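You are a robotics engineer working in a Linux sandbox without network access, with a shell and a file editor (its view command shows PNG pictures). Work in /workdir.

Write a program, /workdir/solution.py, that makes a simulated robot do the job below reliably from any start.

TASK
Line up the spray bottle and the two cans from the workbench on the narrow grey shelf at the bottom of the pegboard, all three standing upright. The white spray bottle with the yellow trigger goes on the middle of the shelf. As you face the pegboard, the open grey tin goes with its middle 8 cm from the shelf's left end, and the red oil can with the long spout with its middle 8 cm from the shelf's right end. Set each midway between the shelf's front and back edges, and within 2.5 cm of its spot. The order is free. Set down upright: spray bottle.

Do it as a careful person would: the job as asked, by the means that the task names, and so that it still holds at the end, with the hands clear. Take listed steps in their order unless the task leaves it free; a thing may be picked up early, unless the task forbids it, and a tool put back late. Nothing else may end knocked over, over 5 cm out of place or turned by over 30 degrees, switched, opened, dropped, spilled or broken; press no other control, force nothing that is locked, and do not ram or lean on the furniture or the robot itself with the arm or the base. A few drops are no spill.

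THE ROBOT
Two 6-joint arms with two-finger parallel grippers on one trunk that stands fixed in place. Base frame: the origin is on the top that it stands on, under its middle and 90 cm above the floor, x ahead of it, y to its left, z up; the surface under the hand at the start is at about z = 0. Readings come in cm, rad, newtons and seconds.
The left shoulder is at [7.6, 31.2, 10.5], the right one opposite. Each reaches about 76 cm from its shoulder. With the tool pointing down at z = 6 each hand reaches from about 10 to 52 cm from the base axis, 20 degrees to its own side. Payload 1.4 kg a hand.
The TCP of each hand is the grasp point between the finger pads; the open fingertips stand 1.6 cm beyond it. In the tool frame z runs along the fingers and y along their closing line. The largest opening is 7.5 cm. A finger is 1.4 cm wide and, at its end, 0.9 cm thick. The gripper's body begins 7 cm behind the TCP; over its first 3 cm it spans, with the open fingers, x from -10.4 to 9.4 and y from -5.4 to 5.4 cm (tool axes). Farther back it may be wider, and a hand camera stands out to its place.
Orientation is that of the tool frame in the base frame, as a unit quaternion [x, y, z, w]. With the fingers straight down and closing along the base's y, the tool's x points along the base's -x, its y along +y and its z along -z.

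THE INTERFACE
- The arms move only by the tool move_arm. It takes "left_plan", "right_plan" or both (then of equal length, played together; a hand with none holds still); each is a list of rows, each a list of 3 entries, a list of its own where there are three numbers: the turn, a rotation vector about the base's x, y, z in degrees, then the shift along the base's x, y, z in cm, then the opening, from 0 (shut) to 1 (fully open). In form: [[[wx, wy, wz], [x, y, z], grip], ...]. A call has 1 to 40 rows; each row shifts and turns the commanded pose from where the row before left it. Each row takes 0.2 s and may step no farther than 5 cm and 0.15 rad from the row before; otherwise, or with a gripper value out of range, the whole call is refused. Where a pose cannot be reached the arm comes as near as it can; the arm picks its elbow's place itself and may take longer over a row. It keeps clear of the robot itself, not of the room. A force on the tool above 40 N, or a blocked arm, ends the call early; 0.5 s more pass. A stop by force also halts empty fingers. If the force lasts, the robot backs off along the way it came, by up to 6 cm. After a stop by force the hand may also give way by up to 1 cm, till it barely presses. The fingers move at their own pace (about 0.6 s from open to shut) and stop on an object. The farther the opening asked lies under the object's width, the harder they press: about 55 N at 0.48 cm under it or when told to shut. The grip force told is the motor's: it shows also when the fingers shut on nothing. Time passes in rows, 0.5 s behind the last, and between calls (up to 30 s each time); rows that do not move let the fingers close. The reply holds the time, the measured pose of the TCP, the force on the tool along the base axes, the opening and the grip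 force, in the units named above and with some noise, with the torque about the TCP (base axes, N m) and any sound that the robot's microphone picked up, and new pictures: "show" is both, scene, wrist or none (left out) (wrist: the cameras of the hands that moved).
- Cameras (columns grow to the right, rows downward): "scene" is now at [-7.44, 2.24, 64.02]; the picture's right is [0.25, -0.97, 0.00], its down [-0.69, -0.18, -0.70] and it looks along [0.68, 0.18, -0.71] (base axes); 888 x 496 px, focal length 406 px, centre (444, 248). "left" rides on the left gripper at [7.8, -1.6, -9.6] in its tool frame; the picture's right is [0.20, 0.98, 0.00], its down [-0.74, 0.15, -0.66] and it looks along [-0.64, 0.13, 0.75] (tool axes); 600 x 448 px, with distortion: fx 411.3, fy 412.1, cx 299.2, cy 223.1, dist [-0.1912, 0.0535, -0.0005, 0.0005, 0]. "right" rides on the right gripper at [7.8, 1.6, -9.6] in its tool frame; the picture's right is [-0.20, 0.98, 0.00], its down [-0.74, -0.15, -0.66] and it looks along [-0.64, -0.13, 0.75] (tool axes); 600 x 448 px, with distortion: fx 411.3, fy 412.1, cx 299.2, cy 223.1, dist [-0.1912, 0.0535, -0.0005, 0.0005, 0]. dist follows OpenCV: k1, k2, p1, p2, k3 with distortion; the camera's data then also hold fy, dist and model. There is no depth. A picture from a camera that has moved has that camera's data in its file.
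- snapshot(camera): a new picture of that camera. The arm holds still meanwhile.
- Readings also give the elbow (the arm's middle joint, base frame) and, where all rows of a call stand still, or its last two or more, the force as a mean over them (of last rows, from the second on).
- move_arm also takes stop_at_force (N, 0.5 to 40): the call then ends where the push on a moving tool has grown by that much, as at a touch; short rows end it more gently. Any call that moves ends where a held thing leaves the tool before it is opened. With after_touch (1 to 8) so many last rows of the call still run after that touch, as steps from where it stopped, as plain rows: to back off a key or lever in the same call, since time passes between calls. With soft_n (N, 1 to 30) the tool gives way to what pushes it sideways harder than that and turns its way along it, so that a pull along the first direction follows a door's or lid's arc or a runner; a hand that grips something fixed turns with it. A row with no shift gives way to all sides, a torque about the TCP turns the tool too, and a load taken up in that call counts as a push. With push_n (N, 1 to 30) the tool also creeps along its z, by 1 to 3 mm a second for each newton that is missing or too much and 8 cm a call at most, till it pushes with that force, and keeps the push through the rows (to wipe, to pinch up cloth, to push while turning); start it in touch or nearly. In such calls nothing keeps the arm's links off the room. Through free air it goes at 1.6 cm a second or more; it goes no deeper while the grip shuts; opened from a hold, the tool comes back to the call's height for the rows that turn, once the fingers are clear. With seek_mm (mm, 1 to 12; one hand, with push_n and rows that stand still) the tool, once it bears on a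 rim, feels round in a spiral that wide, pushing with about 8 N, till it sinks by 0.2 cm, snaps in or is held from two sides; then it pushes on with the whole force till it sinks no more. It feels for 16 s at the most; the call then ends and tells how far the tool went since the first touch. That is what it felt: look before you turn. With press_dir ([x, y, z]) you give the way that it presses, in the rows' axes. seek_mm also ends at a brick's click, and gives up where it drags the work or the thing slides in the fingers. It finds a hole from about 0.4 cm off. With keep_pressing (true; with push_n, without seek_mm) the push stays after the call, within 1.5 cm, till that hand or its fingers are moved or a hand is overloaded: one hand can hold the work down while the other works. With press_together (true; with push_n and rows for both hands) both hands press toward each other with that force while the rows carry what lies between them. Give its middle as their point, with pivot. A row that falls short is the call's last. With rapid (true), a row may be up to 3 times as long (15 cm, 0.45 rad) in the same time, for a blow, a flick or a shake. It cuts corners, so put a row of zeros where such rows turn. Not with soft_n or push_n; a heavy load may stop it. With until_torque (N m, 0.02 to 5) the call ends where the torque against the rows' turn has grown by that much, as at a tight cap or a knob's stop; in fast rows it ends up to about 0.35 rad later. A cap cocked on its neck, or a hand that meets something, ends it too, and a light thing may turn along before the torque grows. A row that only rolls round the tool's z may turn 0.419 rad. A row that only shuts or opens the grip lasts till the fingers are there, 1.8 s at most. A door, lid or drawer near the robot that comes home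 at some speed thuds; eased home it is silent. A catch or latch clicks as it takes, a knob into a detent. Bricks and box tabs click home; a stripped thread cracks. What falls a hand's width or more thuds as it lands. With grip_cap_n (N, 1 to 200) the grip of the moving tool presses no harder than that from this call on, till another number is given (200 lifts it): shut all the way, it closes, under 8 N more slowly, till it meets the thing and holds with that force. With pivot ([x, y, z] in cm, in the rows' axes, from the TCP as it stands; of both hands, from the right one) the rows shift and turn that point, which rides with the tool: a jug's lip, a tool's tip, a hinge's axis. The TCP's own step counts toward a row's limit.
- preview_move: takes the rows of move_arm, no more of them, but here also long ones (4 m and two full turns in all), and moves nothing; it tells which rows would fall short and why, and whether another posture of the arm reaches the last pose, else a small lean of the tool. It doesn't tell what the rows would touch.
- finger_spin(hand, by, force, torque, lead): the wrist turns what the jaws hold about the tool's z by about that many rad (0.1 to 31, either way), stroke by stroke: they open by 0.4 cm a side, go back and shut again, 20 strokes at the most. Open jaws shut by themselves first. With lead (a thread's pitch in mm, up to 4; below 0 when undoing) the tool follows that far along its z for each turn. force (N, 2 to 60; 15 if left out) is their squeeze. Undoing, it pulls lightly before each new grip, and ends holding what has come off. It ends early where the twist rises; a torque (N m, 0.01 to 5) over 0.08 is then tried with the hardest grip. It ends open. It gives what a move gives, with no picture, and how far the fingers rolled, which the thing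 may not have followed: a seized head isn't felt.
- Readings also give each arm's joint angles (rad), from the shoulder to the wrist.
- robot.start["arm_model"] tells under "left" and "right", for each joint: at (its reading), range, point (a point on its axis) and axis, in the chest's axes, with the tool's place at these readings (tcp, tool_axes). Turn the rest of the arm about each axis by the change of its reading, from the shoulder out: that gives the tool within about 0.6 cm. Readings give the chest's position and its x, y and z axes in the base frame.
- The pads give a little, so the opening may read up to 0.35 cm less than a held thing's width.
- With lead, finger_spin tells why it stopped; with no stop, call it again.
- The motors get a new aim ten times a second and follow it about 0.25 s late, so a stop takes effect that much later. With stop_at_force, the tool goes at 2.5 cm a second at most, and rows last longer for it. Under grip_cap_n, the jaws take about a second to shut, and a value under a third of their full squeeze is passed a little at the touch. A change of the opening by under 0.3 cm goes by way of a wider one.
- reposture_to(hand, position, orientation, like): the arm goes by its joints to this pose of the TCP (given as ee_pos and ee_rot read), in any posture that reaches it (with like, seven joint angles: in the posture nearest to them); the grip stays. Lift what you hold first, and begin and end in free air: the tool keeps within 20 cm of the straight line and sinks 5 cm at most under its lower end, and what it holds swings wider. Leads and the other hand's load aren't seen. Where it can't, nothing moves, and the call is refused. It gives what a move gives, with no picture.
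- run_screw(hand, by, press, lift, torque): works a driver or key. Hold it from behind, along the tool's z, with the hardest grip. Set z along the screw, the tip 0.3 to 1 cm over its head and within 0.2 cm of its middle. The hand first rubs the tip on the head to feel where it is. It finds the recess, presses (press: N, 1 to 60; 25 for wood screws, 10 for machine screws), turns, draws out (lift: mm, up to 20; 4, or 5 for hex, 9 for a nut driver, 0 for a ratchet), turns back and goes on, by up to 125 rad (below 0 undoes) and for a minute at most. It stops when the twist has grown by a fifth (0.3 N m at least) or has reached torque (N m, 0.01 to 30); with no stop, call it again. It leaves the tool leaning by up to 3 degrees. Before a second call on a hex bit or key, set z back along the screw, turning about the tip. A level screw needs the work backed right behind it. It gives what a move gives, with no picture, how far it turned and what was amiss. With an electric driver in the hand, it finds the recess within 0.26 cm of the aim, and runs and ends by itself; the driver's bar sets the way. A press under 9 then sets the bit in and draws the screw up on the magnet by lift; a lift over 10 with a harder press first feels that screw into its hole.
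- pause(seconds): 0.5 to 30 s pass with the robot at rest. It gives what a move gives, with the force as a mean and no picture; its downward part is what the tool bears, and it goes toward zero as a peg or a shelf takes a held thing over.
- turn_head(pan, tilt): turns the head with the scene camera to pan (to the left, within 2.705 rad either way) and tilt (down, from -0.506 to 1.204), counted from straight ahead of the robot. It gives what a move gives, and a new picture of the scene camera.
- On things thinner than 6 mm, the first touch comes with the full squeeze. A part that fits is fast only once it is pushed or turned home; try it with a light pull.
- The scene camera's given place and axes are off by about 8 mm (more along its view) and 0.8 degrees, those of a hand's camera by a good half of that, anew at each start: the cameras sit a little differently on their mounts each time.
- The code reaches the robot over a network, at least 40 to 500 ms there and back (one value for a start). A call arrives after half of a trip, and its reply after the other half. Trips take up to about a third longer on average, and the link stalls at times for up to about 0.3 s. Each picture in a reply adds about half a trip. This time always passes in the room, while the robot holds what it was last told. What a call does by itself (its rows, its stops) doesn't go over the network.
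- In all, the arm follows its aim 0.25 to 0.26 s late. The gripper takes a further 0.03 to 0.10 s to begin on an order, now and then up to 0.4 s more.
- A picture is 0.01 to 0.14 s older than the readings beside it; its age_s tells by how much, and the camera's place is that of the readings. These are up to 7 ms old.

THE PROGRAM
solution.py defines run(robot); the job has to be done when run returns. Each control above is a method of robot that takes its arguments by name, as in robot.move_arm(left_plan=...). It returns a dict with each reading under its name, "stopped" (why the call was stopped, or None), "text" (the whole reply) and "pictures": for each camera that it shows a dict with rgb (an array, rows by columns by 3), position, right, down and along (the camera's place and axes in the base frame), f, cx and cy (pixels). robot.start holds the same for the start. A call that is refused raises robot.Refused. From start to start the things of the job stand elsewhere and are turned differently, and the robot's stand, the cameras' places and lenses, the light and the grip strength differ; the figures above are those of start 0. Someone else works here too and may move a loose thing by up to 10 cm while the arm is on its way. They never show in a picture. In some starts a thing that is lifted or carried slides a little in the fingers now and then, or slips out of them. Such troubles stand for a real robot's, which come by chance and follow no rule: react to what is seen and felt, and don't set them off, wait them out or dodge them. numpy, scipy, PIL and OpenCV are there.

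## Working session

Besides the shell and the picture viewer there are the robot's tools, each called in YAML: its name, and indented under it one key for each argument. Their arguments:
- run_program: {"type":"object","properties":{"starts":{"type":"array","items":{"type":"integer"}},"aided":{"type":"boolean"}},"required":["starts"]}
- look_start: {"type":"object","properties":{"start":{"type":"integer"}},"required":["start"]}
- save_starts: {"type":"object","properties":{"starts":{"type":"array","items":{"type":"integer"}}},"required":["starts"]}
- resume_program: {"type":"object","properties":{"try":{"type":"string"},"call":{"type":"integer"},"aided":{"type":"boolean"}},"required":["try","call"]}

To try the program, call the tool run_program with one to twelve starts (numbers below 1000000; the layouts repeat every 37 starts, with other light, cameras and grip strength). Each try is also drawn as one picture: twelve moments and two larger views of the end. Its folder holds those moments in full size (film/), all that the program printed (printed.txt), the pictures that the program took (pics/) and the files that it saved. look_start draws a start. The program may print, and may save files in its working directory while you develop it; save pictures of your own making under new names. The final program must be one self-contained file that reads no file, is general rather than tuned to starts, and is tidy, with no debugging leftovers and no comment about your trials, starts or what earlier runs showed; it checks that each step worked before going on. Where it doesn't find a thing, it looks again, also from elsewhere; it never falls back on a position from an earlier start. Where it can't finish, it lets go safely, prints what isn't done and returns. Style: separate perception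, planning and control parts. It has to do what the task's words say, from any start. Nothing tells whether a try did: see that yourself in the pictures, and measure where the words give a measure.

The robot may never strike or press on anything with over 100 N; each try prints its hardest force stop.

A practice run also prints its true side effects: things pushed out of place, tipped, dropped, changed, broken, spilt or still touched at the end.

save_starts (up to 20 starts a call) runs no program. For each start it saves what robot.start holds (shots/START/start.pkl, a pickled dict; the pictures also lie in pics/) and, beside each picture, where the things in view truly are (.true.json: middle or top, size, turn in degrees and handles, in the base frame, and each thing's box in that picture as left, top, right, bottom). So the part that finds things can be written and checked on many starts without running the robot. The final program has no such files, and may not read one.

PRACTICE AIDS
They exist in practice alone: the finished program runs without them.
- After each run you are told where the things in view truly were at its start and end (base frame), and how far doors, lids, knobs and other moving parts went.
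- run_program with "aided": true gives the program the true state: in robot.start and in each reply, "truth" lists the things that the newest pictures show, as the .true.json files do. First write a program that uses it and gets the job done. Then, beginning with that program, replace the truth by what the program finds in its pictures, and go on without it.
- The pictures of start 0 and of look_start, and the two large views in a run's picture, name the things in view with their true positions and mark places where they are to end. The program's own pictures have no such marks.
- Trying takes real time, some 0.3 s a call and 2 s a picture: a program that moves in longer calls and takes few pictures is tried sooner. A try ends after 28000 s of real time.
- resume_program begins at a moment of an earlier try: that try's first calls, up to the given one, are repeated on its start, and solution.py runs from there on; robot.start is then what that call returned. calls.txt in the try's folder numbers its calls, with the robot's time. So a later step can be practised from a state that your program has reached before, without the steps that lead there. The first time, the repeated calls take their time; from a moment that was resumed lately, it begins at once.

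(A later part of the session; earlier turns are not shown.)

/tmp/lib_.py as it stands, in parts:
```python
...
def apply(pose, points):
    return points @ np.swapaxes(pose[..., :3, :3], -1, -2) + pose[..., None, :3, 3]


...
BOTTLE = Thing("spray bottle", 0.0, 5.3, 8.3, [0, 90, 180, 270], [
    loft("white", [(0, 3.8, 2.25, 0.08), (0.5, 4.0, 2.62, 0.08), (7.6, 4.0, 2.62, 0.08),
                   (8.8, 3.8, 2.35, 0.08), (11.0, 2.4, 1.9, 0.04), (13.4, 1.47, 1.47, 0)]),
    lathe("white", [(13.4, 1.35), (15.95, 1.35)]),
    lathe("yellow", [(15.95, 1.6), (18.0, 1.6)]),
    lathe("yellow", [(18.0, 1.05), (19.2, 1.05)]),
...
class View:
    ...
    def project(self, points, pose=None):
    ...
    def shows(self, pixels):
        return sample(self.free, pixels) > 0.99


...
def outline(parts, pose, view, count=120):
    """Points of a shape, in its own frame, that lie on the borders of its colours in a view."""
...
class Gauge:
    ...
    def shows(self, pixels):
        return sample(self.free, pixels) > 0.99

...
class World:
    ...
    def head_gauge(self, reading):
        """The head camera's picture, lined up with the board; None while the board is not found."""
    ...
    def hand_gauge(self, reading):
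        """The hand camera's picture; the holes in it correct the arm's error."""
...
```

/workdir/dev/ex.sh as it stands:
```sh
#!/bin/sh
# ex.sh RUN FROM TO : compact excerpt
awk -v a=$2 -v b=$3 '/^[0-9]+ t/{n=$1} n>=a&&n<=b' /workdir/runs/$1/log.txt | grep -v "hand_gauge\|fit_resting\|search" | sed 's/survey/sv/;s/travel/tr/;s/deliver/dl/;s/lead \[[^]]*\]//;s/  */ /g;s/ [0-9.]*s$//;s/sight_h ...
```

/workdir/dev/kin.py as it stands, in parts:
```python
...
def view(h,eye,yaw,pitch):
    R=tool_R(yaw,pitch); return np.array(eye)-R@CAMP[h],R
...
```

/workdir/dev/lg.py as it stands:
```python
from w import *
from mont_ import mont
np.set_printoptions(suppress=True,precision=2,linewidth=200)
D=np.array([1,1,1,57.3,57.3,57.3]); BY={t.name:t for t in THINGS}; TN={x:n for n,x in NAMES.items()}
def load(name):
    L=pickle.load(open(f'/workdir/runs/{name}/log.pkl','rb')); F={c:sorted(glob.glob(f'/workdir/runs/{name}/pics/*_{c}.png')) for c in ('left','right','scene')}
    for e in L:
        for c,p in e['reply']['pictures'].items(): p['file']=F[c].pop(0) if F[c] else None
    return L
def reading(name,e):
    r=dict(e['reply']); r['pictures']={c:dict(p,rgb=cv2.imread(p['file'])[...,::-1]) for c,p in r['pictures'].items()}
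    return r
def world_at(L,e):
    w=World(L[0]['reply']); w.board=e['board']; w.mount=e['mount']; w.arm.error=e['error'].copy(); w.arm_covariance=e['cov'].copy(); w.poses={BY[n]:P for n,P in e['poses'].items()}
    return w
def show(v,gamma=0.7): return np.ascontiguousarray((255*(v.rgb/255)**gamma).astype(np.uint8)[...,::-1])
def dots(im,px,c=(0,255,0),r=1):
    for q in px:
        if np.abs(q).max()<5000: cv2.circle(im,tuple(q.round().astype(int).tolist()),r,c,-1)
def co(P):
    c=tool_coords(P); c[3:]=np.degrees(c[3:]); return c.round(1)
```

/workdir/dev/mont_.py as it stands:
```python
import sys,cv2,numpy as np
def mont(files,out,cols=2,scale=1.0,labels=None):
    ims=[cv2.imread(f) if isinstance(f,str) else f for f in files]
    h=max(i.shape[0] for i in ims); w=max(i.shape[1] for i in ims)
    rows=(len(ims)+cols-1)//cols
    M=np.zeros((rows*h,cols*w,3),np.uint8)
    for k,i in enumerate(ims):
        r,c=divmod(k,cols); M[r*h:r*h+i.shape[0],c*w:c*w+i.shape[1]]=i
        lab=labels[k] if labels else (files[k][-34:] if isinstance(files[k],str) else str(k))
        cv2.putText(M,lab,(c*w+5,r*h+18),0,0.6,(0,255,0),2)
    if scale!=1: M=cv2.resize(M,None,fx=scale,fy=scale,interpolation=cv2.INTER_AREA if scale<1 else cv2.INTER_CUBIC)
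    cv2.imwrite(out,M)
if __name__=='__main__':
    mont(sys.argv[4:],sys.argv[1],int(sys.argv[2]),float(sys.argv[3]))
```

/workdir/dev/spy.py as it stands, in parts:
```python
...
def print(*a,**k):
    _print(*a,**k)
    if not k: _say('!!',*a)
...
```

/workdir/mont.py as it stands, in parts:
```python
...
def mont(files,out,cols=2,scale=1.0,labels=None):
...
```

run_program:
  starts: [141,142,143,144,145,146,147,148,149,150,151,152]
  aided: true

```text
start 141: the program ran to its end; ended at 2628 s after 847 calls; force stops 0; side effects: tub was dropped, not set down; picture: runs/031_start141/film.png
truly, at the start (base frame, cm): degreaser spray bottle middle [28.5, 18.5, 11.2], turned 0.0 degrees; pegboard shelf top [47.7, 32.0, 25.8], turned -90.0 degrees; nut tin middle [34.4, 36.6, 3.0], turned -98.0 degrees; oil can middle [42.6, -1.3, 9.4], turned 165.0 degrees; bench scale middle [42.3, -35.0, 0.9], turned -90.0 degrees; clogged sanding disc middle [25.0, -19.5, 0.1], turned -60.0 degrees; bench scale tare button middle [33.7, -40.5, 1.9], slid to -0.0 (shut 0.0, open 0.2); socket switch middle [53.4, -40.5, 18.7], turned to -7.0 degrees (shut -7.0, open 7.0); degreaser spray bottle trigger middle [25.4, 18.5, 18.0], turned to -0.0 degrees (shut 0.0, open 20.0)
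truly, at the end (base frame, cm): degreaser spray bottle middle [47.5, 32.2, 37.0], turned 0.0 degrees; pegboard shelf top [47.7, 32.0, 25.8], turned -90.0 degrees; oil can middle [48.0, 16.1, 35.2], turned -150.0 degrees; degreaser spray bottle trigger middle [44.5, 32.2, 43.8], turned to -0.0 degrees (shut 0.0, open 20.0); bench scale middle [42.3, -35.0, 0.9], turned -90.0 degrees; clogged sanding disc middle [25.0, -19.5, 0.1], turned -60.0 degrees; bench scale tare button middle [33.7, -40.5, 1.9], slid to -0.0 (shut 0.0, open 0.2); spanner middle [50.8, 15.6, 57.2], turned 168.0 degrees; ink pad middle [31.6, -61.0, 0.7], turned 0.0 degrees; blue backing pad middle [42.3, -32.0, 55.0], turned 30.0 degrees; masking tape middle [50.2, 63.8, 61.8], turned 79.0 degrees
truly, parts that move: bench scale tare button slides from 0 (shut) to 2 (open) mm: -0 at the start, -0 to -0 on the way, -0 at the end; socket switch turns from -7 (shut) to 7 (open) degrees: -7 at the start, -7 to -7 on the way, -7 at the end; degreaser spray bottle trigger turns from 0 (shut) to 20 (open) degrees: -0 at the start, -0 to -0 on the way, -0 at the end; second socket switch turns from -7 (shut) to 7 (open) degrees: 7 at the start, 7 to 7 on the way, 7 at the end; ink pad lid turns from 0 (shut) to 180 (open) degrees: 180 at the start, 180 to 180 on the way, 180 at the end
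Looking again: a move ended early (stopped in row 9 (left hand): the held thing left the tool; the commanded pose is now the measured one).
Looking again: the grey tin is not in the fingers.
Looking again: the grey tin is not where it was thought to be.
Looking again: the hand camera does not show the spray bottle.
Looking again: the hand camera does not show the spray bottle.
Looking again: the hand camera does not show the spray bottle.
Looking again: the hand camera does not show the spray bottle.
Looking again: the hand camera does not show the spray bottle.
Looking again: the hand camera does not show the spray bottle.
Looking again: the hand camera does not show the spray bottle.
Looking again: the hand camera does not show the spray bottle.
Looking again: the hand camera does not show the spray bottle.
Looking again: what is left is out of sight or out of reach.
Looking again: what is left is out of sight or out of reach.
Looking again: what is left is out of sight or out of reach.
Looking again: what is left is out of sight or out of reach.
Looking again: what is left is out of sight or out of reach.
Looking again: what is left is out of sight or out of reach.
Looking again: what is left is out of sight or out of reach.
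Looking again: what is left is out of sight or out of reach.
Looking again: what is left is out of sight or out of reach.
Looking again: what is left is out of sight or out of reach.
Looking again: what is left is out of sight or out of reach.
Looking again: what is left is out of sight or out of reach.
Looking again: what is left is out of sight or out of reach.
Looking again: what is left is out of sight or out of reach.
Not done: the grey tin does not stand on its spot.

start 142: the program ran to its end; ended at 407 s after 181 calls; force stops 0; side effects: none; picture: runs/031_start142/film.png
truly, at the start (base frame, cm): degreaser spray bottle middle [36.1, 20.7, 11.2], turned 0.0 degrees; nut tin middle [34.9, 46.1, 3.0], turned -84.0 degrees; oil can middle [47.2, 4.4, 9.4], turned -75.0 degrees; degreaser spray bottle trigger middle [33.0, 20.7, 18.0], turned to -0.0 degrees (shut 0.0, open 20.0); bench scale tare button middle [38.7, -35.5, 1.9], slid to -0.0 (shut 0.0, open 0.2); bench scale middle [47.3, -30.0, 0.9], turned -90.0 degrees; clogged sanding disc middle [30.0, -14.5, 0.1], turned -60.0 degrees; ink pad lid middle [36.6, -48.9, 0.2], turned to 180.0 degrees (shut 0.0, open 180.0)
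truly, at the end (base frame, cm): degreaser spray bottle middle [51.8, 37.1, 37.0], turned -7.0 degrees; pegboard shelf top [52.7, 37.0, 25.8], turned -90.0 degrees; nut tin middle [52.4, 52.8, 28.8], turned -108.0 degrees; oil can middle [53.2, 21.3, 35.2], turned 4.0 degrees; bench scale tare button middle [38.7, -35.5, 1.9], slid to -0.0 (shut 0.0, open 0.2); bench scale middle [47.3, -30.0, 0.9], turned -90.0 degrees; clogged sanding disc middle [30.0, -14.5, 0.1], turned -60.0 degrees; ink pad lid middle [36.6, -48.9, 0.2], turned to 180.0 degrees (shut 0.0, open 180.0); degreaser spray bottle trigger middle [48.7, 37.4, 43.8], turned to -0.0 degrees (shut 0.0, open 20.0); blue backing pad middle [47.3, -27.0, 55.0], turned 30.0 degrees
truly, parts that move: degreaser spray bottle trigger turns from 0 (shut) to 20 (open) degrees: -0 at the start, -0 to -0 on the way, -0 at the end; bench scale tare button slides from 0 (shut) to 2 (open) mm: -0 at the start, -0 to -0 on the way, -0 at the end; ink pad lid turns from 0 (shut) to 180 (open) degrees: 180 at the start, 180 to 180 on the way, 180 at the end
Looking again: a move ended early (stopped in row 1 (left hand): the held thing left the tool; the commanded pose is now the measured one).
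Looking again: the oil can is not in the fingers.
Looking again: the oil can is not where it was thought to be.

start 143: the program ran to its end; ended at 383 s after 156 calls; force stops 0; side effects: none; picture: runs/031_start143/film.png
truly, at the start (base frame, cm): degreaser spray bottle middle [48.2, 9.2, 11.2], turned 0.0 degrees; pegboard shelf top [52.7, 27.0, 25.8], turned -90.0 degrees; nut tin middle [33.3, 24.2, 3.0], turned 8.0 degrees; oil can middle [41.2, -6.2, 9.4], turned -84.0 degrees; clogged sanding disc middle [30.0, -24.5, 0.1], turned -60.0 degrees; bench scale middle [47.3, -40.0, 0.9], turned -90.0 degrees; bench scale tare button middle [38.7, -45.5, 1.9], slid to -0.0 (shut 0.0, open 0.2); socket switch middle [58.4, -45.5, 18.7], turned to -7.0 degrees (shut -7.0, open 7.0); degreaser spray bottle trigger middle [45.1, 9.2, 18.0], turned to -0.0 degrees (shut 0.0, open 20.0); blue backing pad middle [47.3, -37.0, 55.0], turned 30.0 degrees
truly, at the end (base frame, cm): degreaser spray bottle middle [52.0, 27.0, 37.0], turned 5.0 degrees; pegboard shelf top [52.7, 27.0, 25.8], turned -90.0 degrees; nut tin middle [52.9, 43.0, 28.8], turned 16.0 degrees; oil can middle [52.9, 10.9, 35.2], turned -61.0 degrees; clogged sanding disc middle [30.0, -24.5, 0.1], turned -60.0 degrees; bench scale middle [47.3, -40.0, 0.9], turned -90.0 degrees; bench scale tare button middle [38.7, -45.5, 1.9], slid to -0.0 (shut 0.0, open 0.2); socket switch middle [58.4, -45.5, 18.7], turned to -7.0 degrees (shut -7.0, open 7.0); second socket switch middle [58.4, -48.5, 18.7], turned to 7.0 degrees (shut -7.0, open 7.0); degreaser spray bottle trigger middle [49.0, 26.7, 43.8], turned to -0.0 degrees (shut 0.0, open 20.0); masking tape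 middle [55.2, 58.8, 61.8], turned 79.0 degrees
truly, parts that move: bench scale tare button slides from 0 (shut) to 2 (open) mm: -0 at the start, -0 to -0 on the way, -0 at the end; socket switch turns from -7 (shut) to 7 (open) degrees: -7 at the start, -7 to -7 on the way, -7 at the end; degreaser spray bottle trigger turns from 0 (shut) to 20 (open) degrees: -0 at the start, -0 to -0 on the way, -0 at the end; second socket switch turns from -7 (shut) to 7 (open) degrees: 7 at the start, 7 to 7 on the way, 7 at the end

start 144: the program ran to its end; ended at 357 s after 178 calls; force stops 0; side effects: none; picture: runs/031_start144/film.png
truly, at the start (base frame, cm): degreaser spray bottle middle [44.5, 12.8, 11.2], turned 0.0 degrees; pegboard shelf top [47.7, 22.0, 25.8], turned -90.0 degrees; nut tin middle [24.3, 21.3, 3.0], turned -90.0 degrees; oil can middle [42.1, -6.9, 9.4], turned -107.0 degrees; clogged sanding disc middle [25.0, -29.5, 0.1], turned -60.0 degrees; bench scale middle [42.3, -45.0, 0.9], turned -90.0 degrees; bench scale tare button middle [33.7, -50.5, 1.9], slid to -0.0 (shut 0.0, open 0.2); degreaser spray bottle trigger middle [41.4, 12.8, 18.0], turned to -0.0 degrees (shut 0.0, open 20.0)
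truly, at the end (base frame, cm): degreaser spray bottle middle [47.2, 22.3, 37.0], turned -10.0 degrees; pegboard shelf top [47.7, 22.0, 25.8], turned -90.0 degrees; nut tin middle [47.3, 37.9, 28.8], turned -9.0 degrees; oil can middle [48.0, 6.0, 35.2], turned -65.0 degrees; clogged sanding disc middle [25.0, -29.5, 0.1], turned -60.0 degrees; bench scale middle [42.3, -45.0, 0.9], turned -90.0 degrees; bench scale tare button middle [33.7, -50.5, 1.9], slid to -0.0 (shut 0.0, open 0.2); degreaser spray bottle trigger middle [44.2, 22.8, 43.8], turned to -0.0 degrees (shut 0.0, open 20.0); masking tape middle [50.2, 53.8, 61.8], turned 79.0 degrees
truly, parts that move: bench scale tare button slides from 0 (shut) to 2 (open) mm: -0 at the start, -0 to -0 on the way, -0 at the end; degreaser spray bottle trigger turns from 0 (shut) to 20 (open) degrees: -0 at the start, -0 to -0 on the way, -0 at the end; socket switch turns from -7 (shut) to 7 (open) degrees: -7 at the start, -7 to -7 on the way, -7 at the end; second socket switch turns from -7 (shut) to 7 (open) degrees: 7 at the start, 7 to 7 on the way, 7 at the end; ink pad lid turns from 0 (shut) to 180 (open) degrees: 180 at the start, 180 to 180 on the way, 180 at the end
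Looking again: a move ended early (stopped in row 11 (left hand): the held thing left the tool; the commanded pose is now the measured one).
Looking again: the grey tin is not in the fingers.
Looking again: the grey tin is not where it was thought to be.

start 145: the program ran to its end; ended at 612 s after 230 calls; force stops 0; side effects: none; picture: runs/031_start145/film.png
truly, at the start (base frame, cm): degreaser spray bottle middle [25.1, 35.8, 11.2], turned 0.0 degrees; nut tin middle [53.2, 46.5, 3.0], turned -92.0 degrees; oil can middle [30.2, 16.6, 9.4], turned -16.0 degrees; bench scale tare button middle [38.7, -35.5, 1.9], slid to -0.0 (shut 0.0, open 0.2); bench scale middle [47.3, -30.0, 0.9], turned -90.0 degrees; degreaser spray bottle trigger middle [22.0, 35.8, 18.0], turned to -0.0 degrees (shut 0.0, open 20.0); clogged sanding disc middle [30.0, -14.5, 0.1], turned -60.0 degrees; ink pad lid middle [36.6, -48.9, 0.2], turned to 180.0 degrees (shut 0.0, open 180.0); ink pad middle [36.6, -56.0, 0.7], turned 0.0 degrees; blue backing pad middle [47.3, -27.0, 55.0], turned 30.0 degrees
truly, at the end (base frame, cm): degreaser spray bottle middle [52.4, 37.2, 37.0], turned 0.0 degrees; pegboard shelf top [52.7, 37.0, 25.8], turned -90.0 degrees; nut tin middle [52.9, 52.7, 28.8], turned -80.0 degrees; oil can middle [53.2, 21.2, 35.2], turned 56.0 degrees; bench scale tare button middle [38.7, -35.5, 1.9], slid to -0.0 (shut 0.0, open 0.2); bench scale middle [47.3, -30.0, 0.9], turned -90.0 degrees; clogged sanding disc middle [30.0, -14.5, 0.1], turned -60.0 degrees; ink pad lid middle [36.6, -48.9, 0.2], turned to 180.0 degrees (shut 0.0, open 180.0); ink pad middle [36.6, -56.0, 0.7], turned 0.0 degrees; degreaser spray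 bottle trigger middle [49.3, 37.2, 43.8], turned to -0.0 degrees (shut 0.0, open 20.0); blue backing pad middle [47.3, -27.0, 55.0], turned 30.0 degrees
truly, parts that move: bench scale tare button slides from 0 (shut) to 2 (open) mm: -0 at the start, -0 to -0 on the way, -0 at the end; degreaser spray bottle trigger turns from 0 (shut) to 20 (open) degrees: -0 at the start, -0 to -0 on the way, -0 at the end; ink pad lid turns from 0 (shut) to 180 (open) degrees: 180 at the start, 180 to 180 on the way, 180 at the end; socket switch turns from -7 (shut) to 7 (open) degrees: -7 at the start, -7 to -7 on the way, -7 at the end; second socket switch turns from -7 (shut) to 7 (open) degrees: 7 at the start, 7 to 7 on the way, 7 at the end
Looking again: a move ended early (stopped in row 8 (left hand): the held thing left the tool; the commanded pose is now the measured one).
Looking again: the spray bottle is not in the fingers.
Looking again: the grey tin is not where it was thought to be.

start 146: the program ran to its end; ended at 576 s after 235 calls; force stops 0; side effects: none; picture: runs/031_start146/film.png
truly, at the start (base frame, cm): degreaser spray bottle middle [47.4, 15.3, 11.2], turned 0.0 degrees; pegboard shelf top [52.7, 27.0, 25.8], turned -90.0 degrees; nut tin middle [49.6, 26.5, 3.0], turned -174.0 degrees; oil can middle [48.5, -2.7, 9.4], turned -96.0 degrees; clogged sanding disc middle [30.0, -24.5, 0.1], turned -60.0 degrees; bench scale middle [47.3, -40.0, 0.9], turned -90.0 degrees; bench scale tare button middle [38.7, -45.5, 1.9], slid to -0.0 (shut 0.0, open 0.2); degreaser spray bottle trigger middle [44.3, 15.3, 18.0], turned to -0.0 degrees (shut 0.0, open 20.0); ink pad lid middle [36.6, -58.9, 0.2], turned to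 180.0 degrees (shut 0.0, open 180.0); rubber stamp middle [26.8, -63.0, 3.9], turned -90.0 degrees; ink pad middle [36.6, -66.0, 0.7], turned 0.0 degrees; blue backing pad middle [47.3, -37.0, 55.0], turned 30.0 degrees
truly, at the end (base frame, cm): degreaser spray bottle middle [52.0, 26.9, 37.0], turned 4.0 degrees; pegboard shelf top [52.7, 27.0, 25.8], turned -90.0 degrees; nut tin middle [53.0, 43.0, 28.8], turned -110.0 degrees; oil can middle [53.0, 11.1, 35.2], turned -62.0 degrees; clogged sanding disc middle [30.0, -24.5, 0.1], turned -60.0 degrees; bench scale middle [47.3, -40.0, 0.9], turned -90.0 degrees; bench scale tare button middle [38.7, -45.5, 1.9], slid to -0.0 (shut 0.0, open 0.2); socket switch middle [58.4, -45.5, 18.7], turned to -7.0 degrees (shut -7.0, open 7.0); degreaser spray bottle trigger middle [49.0, 26.7, 43.8], turned to -0.0 degrees (shut 0.0, open 20.0); blue backing pad middle [47.3, -37.0, 55.0], turned 30.0 degrees; masking tape middle [55.2, 58.8, 61.8], turned 79.0 degrees
truly, parts that move: bench scale tare button slides from 0 (shut) to 2 (open) mm: -0 at the start, -0 to -0 on the way, -0 at the end; degreaser spray bottle trigger turns from 0 (shut) to 20 (open) degrees: -0 at the start, -0 to -0 on the way, -0 at the end; ink pad lid turns from 0 (shut) to 180 (open) degrees: 180 at the start, 180 to 180 on the way, 180 at the end; socket switch turns from -7 (shut) to 7 (open) degrees: -7 at the start, -7 to -7 on the way, -7 at the end
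Looking again: the grey tin cannot be set down as it is held.
Looking again: a move ended early (stopped in row 10 (left hand): the held thing left the tool; the commanded pose is now the measured one).
Looking again: the grey tin is not in the fingers.
Looking again: the grey tin is not where it was thought to be.
Looking again: a move ended early (stopped in row 8 (left hand): the held thing left the tool; the commanded pose is now the measured one).
Looking again: the grey tin is not in the fingers.
Looking again: the grey tin is not where it was thought to be.

start 147: the program ran to its end; ended at 377 s after 195 calls; force stops 0; side effects: none; picture: runs/031_start147/film.png
truly, at the start (base frame, cm): degreaser spray bottle middle [31.9, 15.6, 11.2], turned 0.0 degrees; pegboard shelf top [47.7, 32.0, 25.8], turned -90.0 degrees; nut tin middle [28.5, 40.7, 3.0], turned -177.0 degrees; oil can middle [45.3, 11.8, 9.4], turned 95.0 degrees; bench scale middle [42.3, -35.0, 0.9], turned -90.0 degrees; clogged sanding disc middle [25.0, -19.5, 0.1], turned -60.0 degrees; bench scale tare button middle [33.7, -40.5, 1.9], slid to -0.0 (shut 0.0, open 0.2); socket switch middle [53.4, -40.5, 18.7], turned to -7.0 degrees (shut -7.0, open 7.0); degreaser spray bottle trigger middle [28.8, 15.6, 18.0], turned to -0.0 degrees (shut 0.0, open 20.0)
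truly, at the end (base frame, cm): degreaser spray bottle middle [46.9, 31.8, 37.0], turned 5.0 degrees; pegboard shelf top [47.7, 32.0, 25.8], turned -90.0 degrees; nut tin middle [47.3, 47.7, 28.8], turned -134.0 degrees; oil can middle [48.0, 15.9, 35.2], turned 141.0 degrees; bench scale middle [42.3, -35.0, 0.9], turned -90.0 degrees; clogged sanding disc middle [25.0, -19.5, 0.1], turned -60.0 degrees; bench scale tare button middle [33.7, -40.5, 1.9], slid to -0.0 (shut 0.0, open 0.2); degreaser spray bottle trigger middle [43.8, 31.6, 43.8], turned to -0.0 degrees (shut 0.0, open 20.0); ink pad lid middle [31.6, -53.9, 0.2], turned to 180.0 degrees (shut 0.0, open 180.0); masking tape middle [50.2, 63.8, 61.8], turned 79.0 degrees; ink pad middle [31.6, -61.0, 0.7], turned 0.0 degrees; blue backing pad middle [42.3, -32.0, 55.0], turned 30.0 degrees
truly, parts that move: bench scale tare button slides from 0 (shut) to 2 (open) mm: -0 at the start, -0 to -0 on the way, -0 at the end; socket switch turns from -7 (shut) to 7 (open) degrees: -7 at the start, -7 to -7 on the way, -7 at the end; degreaser spray bottle trigger turns from 0 (shut) to 20 (open) degrees: -0 at the start, -0 to -0 on the way, -0 at the end; ink pad lid turns from 0 (shut) to 180 (open) degrees: 180 at the start, 180 to 180 on the way, 180 at the end
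Looking again: a move ended early (stopped in row 1 (left hand): the held thing left the tool; the commanded pose is now the measured one).
Looking again: the grey tin is not in the fingers.
Looking again: the hand camera does not show the oil can.

start 148: the program ran to its end; ended at 405 s after 193 calls; force stops 0; side effects: none; picture: runs/031_start148/film.png
truly, at the start (base frame, cm): degreaser spray bottle middle [33.8, 23.0, 11.2], turned 4.0 degrees; pegboard shelf top [47.7, 27.0, 25.8], turned -90.0 degrees; nut tin middle [46.8, 35.2, 3.0], turned 96.0 degrees; oil can middle [33.8, -3.0, 9.4], turned -1.0 degrees; clogged sanding disc middle [25.0, -24.5, 0.1], turned -60.0 degrees; bench scale middle [42.3, -40.0, 0.9], turned -90.0 degrees; bench scale tare button middle [33.7, -45.5, 1.9], slid to -0.0 (shut 0.0, open 0.2); degreaser spray bottle trigger middle [30.7, 22.8, 18.0], turned to -0.0 degrees (shut 0.0, open 20.0); ink pad lid middle [31.6, -58.9, 0.2], turned to 180.0 degrees (shut 0.0, open 180.0)
truly, at the end (base frame, cm): degreaser spray bottle middle [47.1, 26.9, 37.0], turned 4.0 degrees; pegboard shelf top [47.7, 27.0, 25.8], turned -90.0 degrees; nut tin middle [48.0, 42.9, 28.8], turned 88.0 degrees; oil can middle [48.0, 11.1, 35.2], turned 70.0 degrees; clogged sanding disc middle [25.0, -24.5, 0.1], turned -60.0 degrees; bench scale middle [42.3, -40.0, 0.9], turned -90.0 degrees; bench scale tare button middle [33.7, -45.5, 1.9], slid to -0.0 (shut 0.0, open 0.2); degreaser spray bottle trigger middle [44.0, 26.7, 43.8], turned to -0.0 degrees (shut 0.0, open 20.0); ink pad lid middle [31.6, -58.9, 0.2], turned to 180.0 degrees (shut 0.0, open 180.0); masking tape middle [50.2, 58.7, 61.8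], turned 79.0 degrees
truly, parts that move: bench scale tare button slides from 0 (shut) to 2 (open) mm: -0 at the start, -0 to -0 on the way, -0 at the end; degreaser spray bottle trigger turns from 0 (shut) to 20 (open) degrees: -0 at the start, -0 to -0 on the way, -0 at the end; ink pad lid turns from 0 (shut) to 180 (open) degrees: 180 at the start, 180 to 180 on the way, 180 at the end; socket switch turns from -7 (shut) to 7 (open) degrees: -7 at the start, -7 to -7 on the way, -7 at the end; second socket switch turns from -7 (shut) to 7 (open) degrees: 7 at the start, 7 to 7 on the way, 7 at the end

start 149: the program ran to its end; ended at 295 s after 142 calls; force stops 0; side effects: none; picture: runs/031_start149/film.png
truly, at the start (base frame, cm): degreaser spray bottle middle [31.9, 17.1, 11.2], turned 0.0 degrees; pegboard shelf top [47.7, 32.0, 25.8], turned -90.0 degrees; nut tin middle [44.0, 29.2, 3.0], turned 88.0 degrees; oil can middle [49.3, 7.3, 9.4], turned 174.0 degrees; bench scale middle [42.3, -35.0, 0.9], turned -90.0 degrees; clogged sanding disc middle [25.0, -19.5, 0.1], turned -60.0 degrees; bench scale tare button middle [33.7, -40.5, 1.9], slid to -0.0 (shut 0.0, open 0.2); degreaser spray bottle trigger middle [28.8, 17.1, 18.0], turned to -0.0 degrees (shut 0.0, open 20.0); ink pad lid middle [31.6, -53.9, 0.2], turned to 180.0 degrees (shut 0.0, open 180.0); rubber stamp middle [21.8, -58.0, 3.9], turned -90.0 degrees; ink pad middle [31.6, -61.0, 0.7], turned 0.0 degrees; blue backing pad middle [42.3, -32.0, 55.0], turned 30.0 degrees
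truly, at the end (base frame, cm): degreaser spray bottle middle [46.8, 32.1, 37.0], turned -8.0 degrees; pegboard shelf top [47.7, 32.0, 25.8], turned -90.0 degrees; nut tin middle [47.8, 47.9, 28.8], turned 96.0 degrees; oil can middle [48.0, 16.0, 35.2], turned -149.0 degrees; bench scale middle [42.3, -35.0, 0.9], turned -90.0 degrees; clogged sanding disc middle [25.0, -19.5, 0.1], turned -60.0 degrees; bench scale tare button middle [33.7, -40.5, 1.9], slid to -0.0 (shut 0.0, open 0.2); socket switch middle [53.4, -40.5, 18.7], turned to -7.0 degrees (shut -7.0, open 7.0); degreaser spray bottle trigger middle [43.7, 32.5, 43.8], turned to -0.0 degrees (shut 0.0, open 20.0); ink pad lid middle [31.6, -53.9, 0.2], turned to 180.0 degrees (shut 0.0, open 180.0); masking tape middle [50.2, 63.8, 61.8], turned 79.0 degrees; ink pad middle [31.6, -61.0, 0.7], turned 0.0 degrees; blue backing pad middle [42.3, -32.0, 55.0], turned 30.0 degrees
truly, parts that move: bench scale tare button slides from 0 (shut) to 2 (open) mm: -0 at the start, -0 to -0 on the way, -0 at the end; degreaser spray bottle trigger turns from 0 (shut) to 20 (open) degrees: -0 at the start, -0 to -0 on the way, -0 at the end; ink pad lid turns from 0 (shut) to 180 (open) degrees: 180 at the start, 180 to 180 on the way, 180 at the end; socket switch turns from -7 (shut) to 7 (open) degrees: -7 at the start, -7 to -7 on the way, -7 at the end

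start 150: the program ran to its end; ended at 533 s after 238 calls; force stops 0; side effects: none; picture: runs/031_start150/film.png
truly, at the start (base frame, cm): degreaser spray bottle middle [30.2, 19.8, 11.2], turned 0.0 degrees; pegboard shelf top [52.7, 27.0, 25.8], turned -90.0 degrees; nut tin middle [41.2, 31.4, 3.0], turned -81.0 degrees; oil can middle [48.0, 11.7, 9.4], turned -105.0 degrees; degreaser spray bottle trigger middle [27.1, 19.8, 18.0], turned to -0.0 degrees (shut 0.0, open 20.0); clogged sanding disc middle [30.0, -24.5, 0.1], turned -60.0 degrees; bench scale middle [47.3, -40.0, 0.9], turned -90.0 degrees; bench scale tare button middle [38.7, -45.5, 1.9], slid to -0.0 (shut 0.0, open 0.2); socket switch middle [58.4, -45.5, 18.7], turned to -7.0 degrees (shut -7.0, open 7.0); ink pad lid middle [36.6, -58.9, 0.2], turned to 180.0 degrees (shut 0.0, open 180.0); rubber stamp middle [26.8, -63.0, 3.9], turned -90.0 degrees; ink pad middle [36.6, -66.0, 0.7], turned 0.0 degrees; blue backing pad middle [47.3, -37.0, 55.0], turned 30.0 degrees
truly, at the end (base frame, cm): degreaser spray bottle middle [52.2, 27.0, 37.0], turned 1.0 degrees; pegboard shelf top [52.7, 27.0, 25.8], turned -90.0 degrees; nut tin middle [52.9, 42.9, 28.8], turned -63.0 degrees; oil can middle [52.8, 10.8, 35.2], turned -97.0 degrees; clogged sanding disc middle [30.0, -24.5, 0.1], turned -60.0 degrees; bench scale middle [47.3, -40.0, 0.9], turned -90.0 degrees; bench scale tare button middle [38.7, -45.5, 1.9], slid to -0.0 (shut 0.0, open 0.2); socket switch middle [58.4, -45.5, 18.7], turned to -7.0 degrees (shut -7.0, open 7.0); degreaser spray bottle trigger middle [49.1, 26.9, 43.8], turned to -0.0 degrees (shut 0.0, open 20.0); masking tape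 middle [55.2, 58.8, 61.8], turned 79.0 degrees
truly, parts that move: degreaser spray bottle trigger turns from 0 (shut) to 20 (open) degrees: -0 at the start, -0 to -0 on the way, -0 at the end; bench scale tare button slides from 0 (shut) to 2 (open) mm: -0 at the start, -0 to -0 on the way, -0 at the end; socket switch turns from -7 (shut) to 7 (open) degrees: -7 at the start, -7 to -7 on the way, -7 at the end; ink pad lid turns from 0 (shut) to 180 (open) degrees: 180 at the start, 180 to 180 on the way, 180 at the end
Looking again: the grey tin has slid in the fingers.

start 151: the program ran to its end; ended at 522 s after 232 calls; force stops 0; side effects: none; picture: runs/031_start151/film.png
truly, at the start (base frame, cm): degreaser spray bottle middle [22.6, 15.9, 11.2], turned 0.0 degrees; pegboard shelf top [47.7, 22.0, 25.8], turned -90.0 degrees; nut tin middle [48.3, 23.4, 3.0], turned 178.0 degrees; oil can middle [36.3, -8.9, 9.4], turned -92.0 degrees; clogged sanding disc middle [25.0, -29.5, 0.1], turned -60.0 degrees; bench scale middle [42.3, -45.0, 0.9], turned -90.0 degrees; bench scale tare button middle [33.7, -50.5, 1.9], slid to -0.0 (shut 0.0, open 0.2); degreaser spray bottle trigger middle [19.5, 15.9, 18.0], turned to -0.0 degrees (shut 0.0, open 20.0)
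truly, at the end (base frame, cm): degreaser spray bottle middle [47.2, 22.0, 37.0], turned -3.0 degrees; pegboard shelf top [47.7, 22.0, 25.8], turned -90.0 degrees; nut tin middle [47.8, 37.9, 28.8], turned -129.0 degrees; oil can middle [47.2, 5.6, 35.2], turned -71.0 degrees; clogged sanding disc middle [25.0, -29.5, 0.1], turned -60.0 degrees; bench scale middle [42.3, -45.0, 0.9], turned -90.0 degrees; bench scale tare button middle [33.7, -50.5, 1.9], slid to -0.0 (shut 0.0, open 0.2); degreaser spray bottle trigger middle [44.2, 22.1, 43.8], turned to -0.0 degrees (shut 0.0, open 20.0)
truly, parts that move: bench scale tare button slides from 0 (shut) to 2 (open) mm: -0 at the start, -0 to -0 on the way, -0 at the end; degreaser spray bottle trigger turns from 0 (shut) to 20 (open) degrees: -0 at the start, -0 to -0 on the way, -0 at the end; socket switch turns from -7 (shut) to 7 (open) degrees: -7 at the start, -7 to -7 on the way, -7 at the end; second socket switch turns from -7 (shut) to 7 (open) degrees: 7 at the start, 7 to 7 on the way, 7 at the end
Looking again: a move ended early (stopped in row 9 (left hand): the held thing left the tool; the commanded pose is now the measured one).
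Looking again: the grey tin is not in the fingers.
Looking again: the grey tin is not where it was thought to be.
Looking again: the grey tin is not where it was thought to be.

start 152: the program ran to its end; ended at 309 s after 150 calls; force stops 0; side effects: none; picture: runs/031_start152/film.png
truly, at the start (base frame, cm): degreaser spray bottle middle [40.2, 18.2, 11.2], turned 0.0 degrees; pegboard shelf top [52.7, 27.0, 25.8], turned -90.0 degrees; nut tin middle [38.1, 29.1, 3.0], turned 172.0 degrees; oil can middle [46.2, 7.3, 9.4], turned -74.0 degrees; degreaser spray bottle trigger middle [37.1, 18.2, 18.0], turned to -0.0 degrees (shut 0.0, open 20.0); clogged sanding disc middle [30.0, -24.5, 0.1], turned -60.0 degrees; bench scale middle [47.3, -40.0, 0.9], turned -90.0 degrees; bench scale tare button middle [38.7, -45.5, 1.9], slid to -0.0 (shut 0.0, open 0.2); socket switch middle [58.4, -45.5, 18.7], turned to -7.0 degrees (shut -7.0, open 7.0); rubber stamp middle [26.8, -63.0, 3.9], turned -90.0 degrees; ink pad middle [36.6, -66.0, 0.7], turned 0.0 degrees; blue backing pad middle [47.3, -37.0, 55.0], turned 30.0 degrees
truly, at the end (base frame, cm): degreaser spray bottle middle [52.3, 27.0, 37.0], turned 0.0 degrees; pegboard shelf top [52.7, 27.0, 25.8], turned -90.0 degrees; nut tin middle [52.7, 43.0, 28.8], turned -165.0 degrees; oil can middle [52.8, 11.0, 35.2], turned -71.0 degrees; clogged sanding disc middle [30.0, -24.5, 0.1], turned -60.0 degrees; bench scale middle [47.3, -40.0, 0.9], turned -90.0 degrees; bench scale tare button middle [38.7, -45.5, 1.9], slid to -0.0 (shut 0.0, open 0.2); socket switch middle [58.4, -45.5, 18.7], turned to -7.0 degrees (shut -7.0, open 7.0); degreaser spray bottle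 trigger middle [49.2, 27.0, 43.8], turned to -0.0 degrees (shut 0.0, open 20.0)
truly, parts that move: degreaser spray bottle trigger turns from 0 (shut) to 20 (open) degrees: -0 at the start, -0 to -0 on the way, -0 at the end; bench scale tare button slides from 0 (shut) to 2 (open) mm: -0 at the start, -0 to -0 on the way, -0 at the end; socket switch turns from -7 (shut) to 7 (open) degrees: -7 at the start, -7 to -7 on the way, -7 at the end
```

```bash
cd /workdir/dev && cp -r ../parts bak/parts_031 && OMP_NUM_THREADS=1 python sm.py 031 | cut -c1-620 | sed 's/\] stopped in row [0-9]* (left hand): the held thin//g; s/\[[0-9]* Looking again: a move ended early (stopped\]//g'
```

```text
# 031_start141 t2628 n 848 gre [ -21.7  -15.7 -115.7] spr [-0.2  0.2  0.1] oil [0.3 0.1 0.1]
    7:gre z5 p36 <24 g>  [25 grey tin is not in the fingers.] [28 grey tin is not where it was thought to be] 42:oil z12 p5 104:spr z20 p45 STG 157:spr z14 p-4 [168 hand camera does not show the spray bottle] 191:spr z14 p-0 [205 hand camera does not show the spray bottle] 231:spr z14 p-4 [242 hand camera does not show the spray bottle] 265:spr z14 p-10 [276 hand camera does not show the spray bottle] 299:spr z14 p-0 [313 hand camera does not show the spray bottle] 336:spr z14 p-0 [347 hand camera does not show the spray b
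# 031_start142 t407 n 182 gre [-0.3 -0.2  0. ] spr [-0.9  0.1  0.1] oil [0.5 0.3 0.1]
    7:spr z14 p-0 56:oil z10 p15 <81 ]  heard: thud>  [83 oil can is not in the fingers.] [86 oil can is not where it was thought to be.] 90:oil z10 p20 136:gre z5 p27
# 031_start143 t382 n 157 gre [0.2 0.  0. ] spr [-0.7  0.   0.1] oil [ 0.2 -0.1  0.1]
    7:spr z14 p-7 63:gre z5 p33 108:oil z10 p10
# 031_start144 t357 n 179 gre [-0.4 -0.1  0. ] spr [-0.5  0.3  0.1] oil [0.3 0.  0.1]
    7:spr z14 p-7 54:gre z5 p36 <76 >  [77 grey tin is not in the fingers.] [80 grey tin is not where it was thought to be] 84:gre z5 p36 127:oil z10 p10
# 031_start145 t612 n 231 gre [ 0.2 -0.3  0. ] spr [-0.3  0.2  0.1] oil [0.5 0.2 0.1]
    9:oil z10 p15 56:spr z20 p45 STG  [76 spray bottle is not in the fingers.] 80:spr z20 p45 STG [117 grey tin is not where it was thought to be] 133:spr z14 p-7 176:gre z5 p27
# 031_start146 t575 n 236 gre [0.3 0.  0. ] spr [-0.7 -0.1  0.1] oil [0.3 0.1 0.1]
    7:spr z14 p-4 53:gre z5 p33 [91 grey tin cannot be set down as it is held.] <93 left hand out of reach, approached as far as t> <104 >  [105 grey tin is not in the fingers.] [108 grey tin is not where it was thought to be] 110:gre z5 p33  [133 grey tin is not in the fingers.] [136 grey tin is not where it was thought to be] 138:gre z5 p33 185:oil z10 p10
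# 031_start147 t377 n 196 gre [-0.4 -0.3  0. ] spr [-0.8 -0.2  0.1] oil [ 0.3 -0.1  0.1]
    7:spr z14 p-0 56:gre z5 p33  [77 grey tin is not in the fingers.] 82:gre z5 p33 131:oil z10 p5 [140 hand camera does not show the oil can.] 148:oil z10 p5
# 031_start148 t405 n 194 gre [ 0.3 -0.1  0. ] spr [-0.6 -0.1  0.1] oil [0.3 0.1 0.1]
    7:oil z10 p15 59:gre z5 p27 104:spr z20 p45 STG 144:spr z14 p-4
# 031_start149 t295 n 143 gre [ 0.1 -0.1  0. ] spr [-0.9  0.1  0.1] oil [0.3 0.  0.1]
    7:gre z5 p33 47:spr z14 p-0 93:oil z10 p5
# 031_start150 t532 n 239 gre [ 0.2 -0.1  0. ] spr [-0.5  0.   0.1] oil [ 0.1 -0.2  0.1]
    7:gre z5 p33 [30 grey tin has slid in the fingers.] 50:gre z5 p33 96:oil z10 p5 147:spr z20 p45 STG 185:spr z14 p-4
# 031_start151 t522 n 233 gre [ 0.1 -0.1  0. ] spr [-0.5  0.   0.1] oil [-0.5 -0.4  0.1]
    7:oil z10 p10 56:gre z5 p27  [78 grey tin is not in the fingers.] [80 grey tin is not where it was thought to be] 85:gre z5 p30 [94 grey tin is not where it was thought to be] 100:gre z5 p30 145:spr z20 p45 STG 183:spr z14 p-7
# 031_start152 t309 n 151 gre [0. 0. 0.] spr [-0.4  0.   0.1] oil [0.1 0.  0.1]
    7:spr z14 p-4 53:gre z5 p33 99:oil z10 p10
```

```bash
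cd /workdir/dev && ./ex.sh 031_start141 17 30; grep -A1 "sight spr" ../runs/031_start141/log.txt | grep "sight spr" | cut -c1-110 | head -30;  ./ex.sh 031_start141 157 172
```

```text
17  sight gre q0.76 s0.62 err [-0.18 0.13 -0.13] tilt 0.5/0 yaw 98 true [34.4, 36.6, 3.0]
18 t41 advance/pick rows 7 [33.2 40.7 4.6 -0.7 0. 36.8] w 4.18 F [-1. 1. 1.] 
19  sight gre q0.72 s0.48 err [-0.24 0.21 -0.1 ] tilt 0.2/0 yaw 98 true [34.4, 36.6, 3.0]
20 t43 advance/pick rows 2 [33.3 40.6 4.6 -0.5 -0.1 36.5] w 0.97 F [-3. -0. 1.] 
21  H gre q0.70 s0.39 err [-0.27 0.18 -0. ] tilt 1.6/1 yaw 98 true [34.5, 36.7, 3.0] ng1 grip [ 0. -0.3 -0.2 0.3 2. -0.5]
22 t47 advance/pick rows 7 [33.2 40.8 6.9 -0.3 0.1 36.9] w 0.99 F [ 1. -0. -4.] 
23  H gre q0.80 s0.39 err [-0.22 0.38 -0.02] tilt 1.1/0 yaw 98 true [34.4, 36.7, 5.3] ng1 grip [ 0. -0.3 -0.2 0.3 2. -0.5]
24 t52 advance/dl/tr rows 9 [33. 39. 16.2 10.9 0.6 36.3] w 0.02 F [-0. -1. 0.] stopped in row 9 (left hand): the held thing left the tool; the command
!! Looking again: a move ended early (stopped in row 9 (left hand): the held thing left the tool; the commanded pose is now the measured one).
25 !! Looking again: the grey tin is not in the fingers.
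26 t56 advance/sv/rise rows 11 [33.2 38.9 26.7 11.2 0.8 35.9] w 0.02 F [ 0. -0. -1.] 
27 t58 advance/sv/tr rows 7 [28.9 43.7 29.8 23.5 0.5 38.6] w 0.02 F [-0. -1. -2.] 
28 !! Looking again: the grey tin is not where it was thought to be.
29 t63 advance/sv/tr rows 7 [24.5 48.5 32.9 35.9 -0. 41.6] w 0.02 F [ 0. -1. -3.] 
30 
      sight spr q0.81 s0.58 err [0.17 0.01 0.06] tilt 0.0/0 yaw -1 true [28.5, 18.5, 11.2] 0.5s
      sight spr q0.74 s0.64 err [0.07 0.02 0.02] tilt 0.0/0 yaw -0 true [28.5, 18.5, 11.2] 0.3s
      sight spr q0.74 s0.73 err [-0.05 -0.02  0.09] tilt 0.0/0 yaw -0 true [28.5, 18.5, 11.2] 0.6s
      sight spr q0.15 s0.53 err [ 0.83  0.17 -0.11] tilt 0.1/0 yaw 0 true [30.7, 0.7, 11.2] 0.3s
      sight spr q0.73 s0.55 err [ 0.02 -0.04 -0.05] tilt 0.0/0 yaw -0 true [30.7, 0.7, 11.2] 0.2s
      sight spr q0.07 s0.33 err [-0.28 -0.4  -0.05] tilt 0.0/0 yaw -0 true [30.7, 0.7, 11.2] 0.3s
      sight spr q0.17 s0.53 err [ 0.59  0.28 -0.09] tilt 0.0/0 yaw 1 true [30.7, 0.7, 11.2] 0.4s
      sight spr q0.16 s0.31 err [0.   0.62 0.01] tilt 0.0/0 yaw 0 true [30.7, 0.7, 11.2] 0.3s
      sight spr q0.76 s0.56 err [ 0.04 -0.06 -0.06] tilt 0.0/0 yaw -0 true [30.7, 0.7, 11.2] 0.4s
      sight spr q0.10 s0.33 err [-0.08 -0.56 -0.07] tilt 0.0/0 yaw -1 true [30.7, 0.7, 11.2] 0.5s
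      sight spr q0.15 s0.55 err [ 0.25  0.51 -0.03] tilt 0.0/0 yaw 1 true [30.7, 0.7, 11.2] 0.3s
      sight spr q0.16 s0.36 err [ 0.12  0.59 -0.07] tilt 0.0/0 yaw 1 true [30.7, 0.7, 11.2] 0.4s
      sight spr q0.17 s0.34 err [ 0.24  0.49 -0.07] tilt 0.1/0 yaw 0 true [30.7, 0.7, 11.2] 0.3s
      sight spr q0.15 s0.54 err [ 0.14  0.5  -0.03] tilt 0.0/0 yaw 1 true [30.7, 0.7, 11.2] 0.4s
      sight spr q0.79 s0.53 err [ 0.26 -0.22  0.08] tilt 0.1/0 yaw -0 true [30.7, 0.7, 11.2] 0.4s
      sight spr q0.76 s0.64 err [ 0.06 -0.24  0.17] tilt 0.1/0 yaw 0 true [30.7, 0.7, 11.2] 0.4s
      sight spr q0.73 s0.71 err [ 0.05 -0.24  0.13] tilt 0.2/0 yaw 1 true [30.7, 0.7, 11.2] 0.3s
      sight spr q0.80 s0.54 err [ 0.51 -0.38 -0.57] tilt 0.3/0 yaw -0 true [34.9, -3.0, 11.2] 0.3s
      sight spr q0.75 s0.33 err [ 0.41 -0.48 -0.87] tilt 0.3/0 yaw -1 true [34.9, -3.0, 11.2] 0.4s
      sight spr q0.53 s0.51 err [ 0.41 -0.58 -0.92] tilt 0.1/0 yaw -1 true [34.9, -3.0, 11.2] 0.5s
157 t410 advance/sv/turn_head rows 0 [28.2 30.1 45. 20.3 -0.5 0. ] w 7.45 F [0. 1. 0.] 
== transfer spray bottle cost 10 [ 29.4 0.6 14.2 -30.1 0. -4. ] -> [45.5 32. 40. 0.1 0. -4. ]
158 t411 advance/pick rows 2 [28.2 30.1 45. 20.3 -0.4 0. ] w 7.45 F [0. 1. 1.] 
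159 t413 advance/pick/tr rows 8 [27.3 26. 36.5 16.6 -0.5 9.4] w 7.45 F [-2. -1. 1.] 
160 161 t417 advance/pick/tr rows 8 [23.9 20.5 30.1 1.9 -0. 7.2] w 7.45 F [ 0. -1. 0.] 
162 163 t421 advance/pick/tr rows 8 [ 21.4 15.4 25.2 -13.5 -0.5 -4.5] w 7.45 F [1. 1. 2.] 
164 165 t426 advance/pick/tr rows 9 [ 20.6 8.8 20.1 -28.6 -0.6 -2.4] w 7.45 F [-1. -2. 1.] 
166 167 t430 advance/pick/tr rows 7 [ 24.5 3.8 13.9 -29.5 -0.5 -3.7] w 7.45 F [-1. 2. 0.] 
168  sight spr q0.15 s0.53 err [ 0.83 0.17 -0.11] tilt 0.1/0 yaw 0 true [30.7, 0.7, 11.2]
!! Looking again: the hand camera does not show the spray bottle.
169 t436 advance/sv/rise rows 21 [ 24.8 1.8 35.5 -29.7 -1.6 -3.9] w 7.45 F [-2. 1. -1.] 
170 t439 advance/sv/tr rows 8 [ 24.8 11.1 35.7 -16.5 -2.4 4.5] w 7.45 F [ 0. 2. -2.] 
171 172 t443 advance/sv/tr rows 8 [24.8 20.4 35.2 -2.9 -1.8 13.8] w 7.45 F [ 1. -0. -2.] 
```

```bash
cd /workdir/dev && cat > /tmp/v.py <<'E'
from lg import *
name='031_start141'; L=load(name)
for e in L[20:32]:
    t=e['truth']['nut tin']; print(e['n'],t['n'],t['centre'],t['tilt'],list(e['reply']['pictures']))
ims=[]
for n,cam in ((23,'scene'),(25,'scene'),(168,'left'),(168,'scene')):
    e=L[n]; r=reading(name,e); w=world_at(L,e)
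    G=w.hand_gauge(r) if cam=='left' else w.head_gauge(r); im=show(G.view,1)
    if n==168:
        P=e['poses']['spray bottle']; o=outline(BOTTLE.parts,P,G.view,200); px=G.view.project(apply(P,o.points)); dots(im,px[G.shows(px)],(0,200,0),1)
    ims.append(im[:448,100:700] if cam=='scene' else im)
mont(ims,'/tmp/a.png',2,0.85)
E
OMP_NUM_THREADS=1 PYTHONPATH=.:$PYTHONPATH python /tmp/v.py
```

```text
20 20 [34.5, 36.7, 3.0] 1 []
21 21 [34.5, 36.7, 3.0] 1 ['left']
22 22 [34.4, 36.7, 5.2] 0 []
23 23 [34.4, 36.7, 5.3] 0 ['scene', 'left']
24 24 [26.0, 32.3, -86.9] 0 []
25 24 [26.0, 32.3, -86.9] 0 ['scene', 'left']
26 24 [26.0, 32.3, -86.9] 0 []
27 24 [26.0, 32.3, -86.9] 0 []
28 24 [26.0, 32.3, -86.9] 0 ['scene', 'left']
29 24 [26.0, 32.3, -86.9] 0 []
30 24 [26.0, 32.3, -86.9] 0 ['scene', 'left']
31 24 [26.0, 32.3, -86.9] 0 []
```

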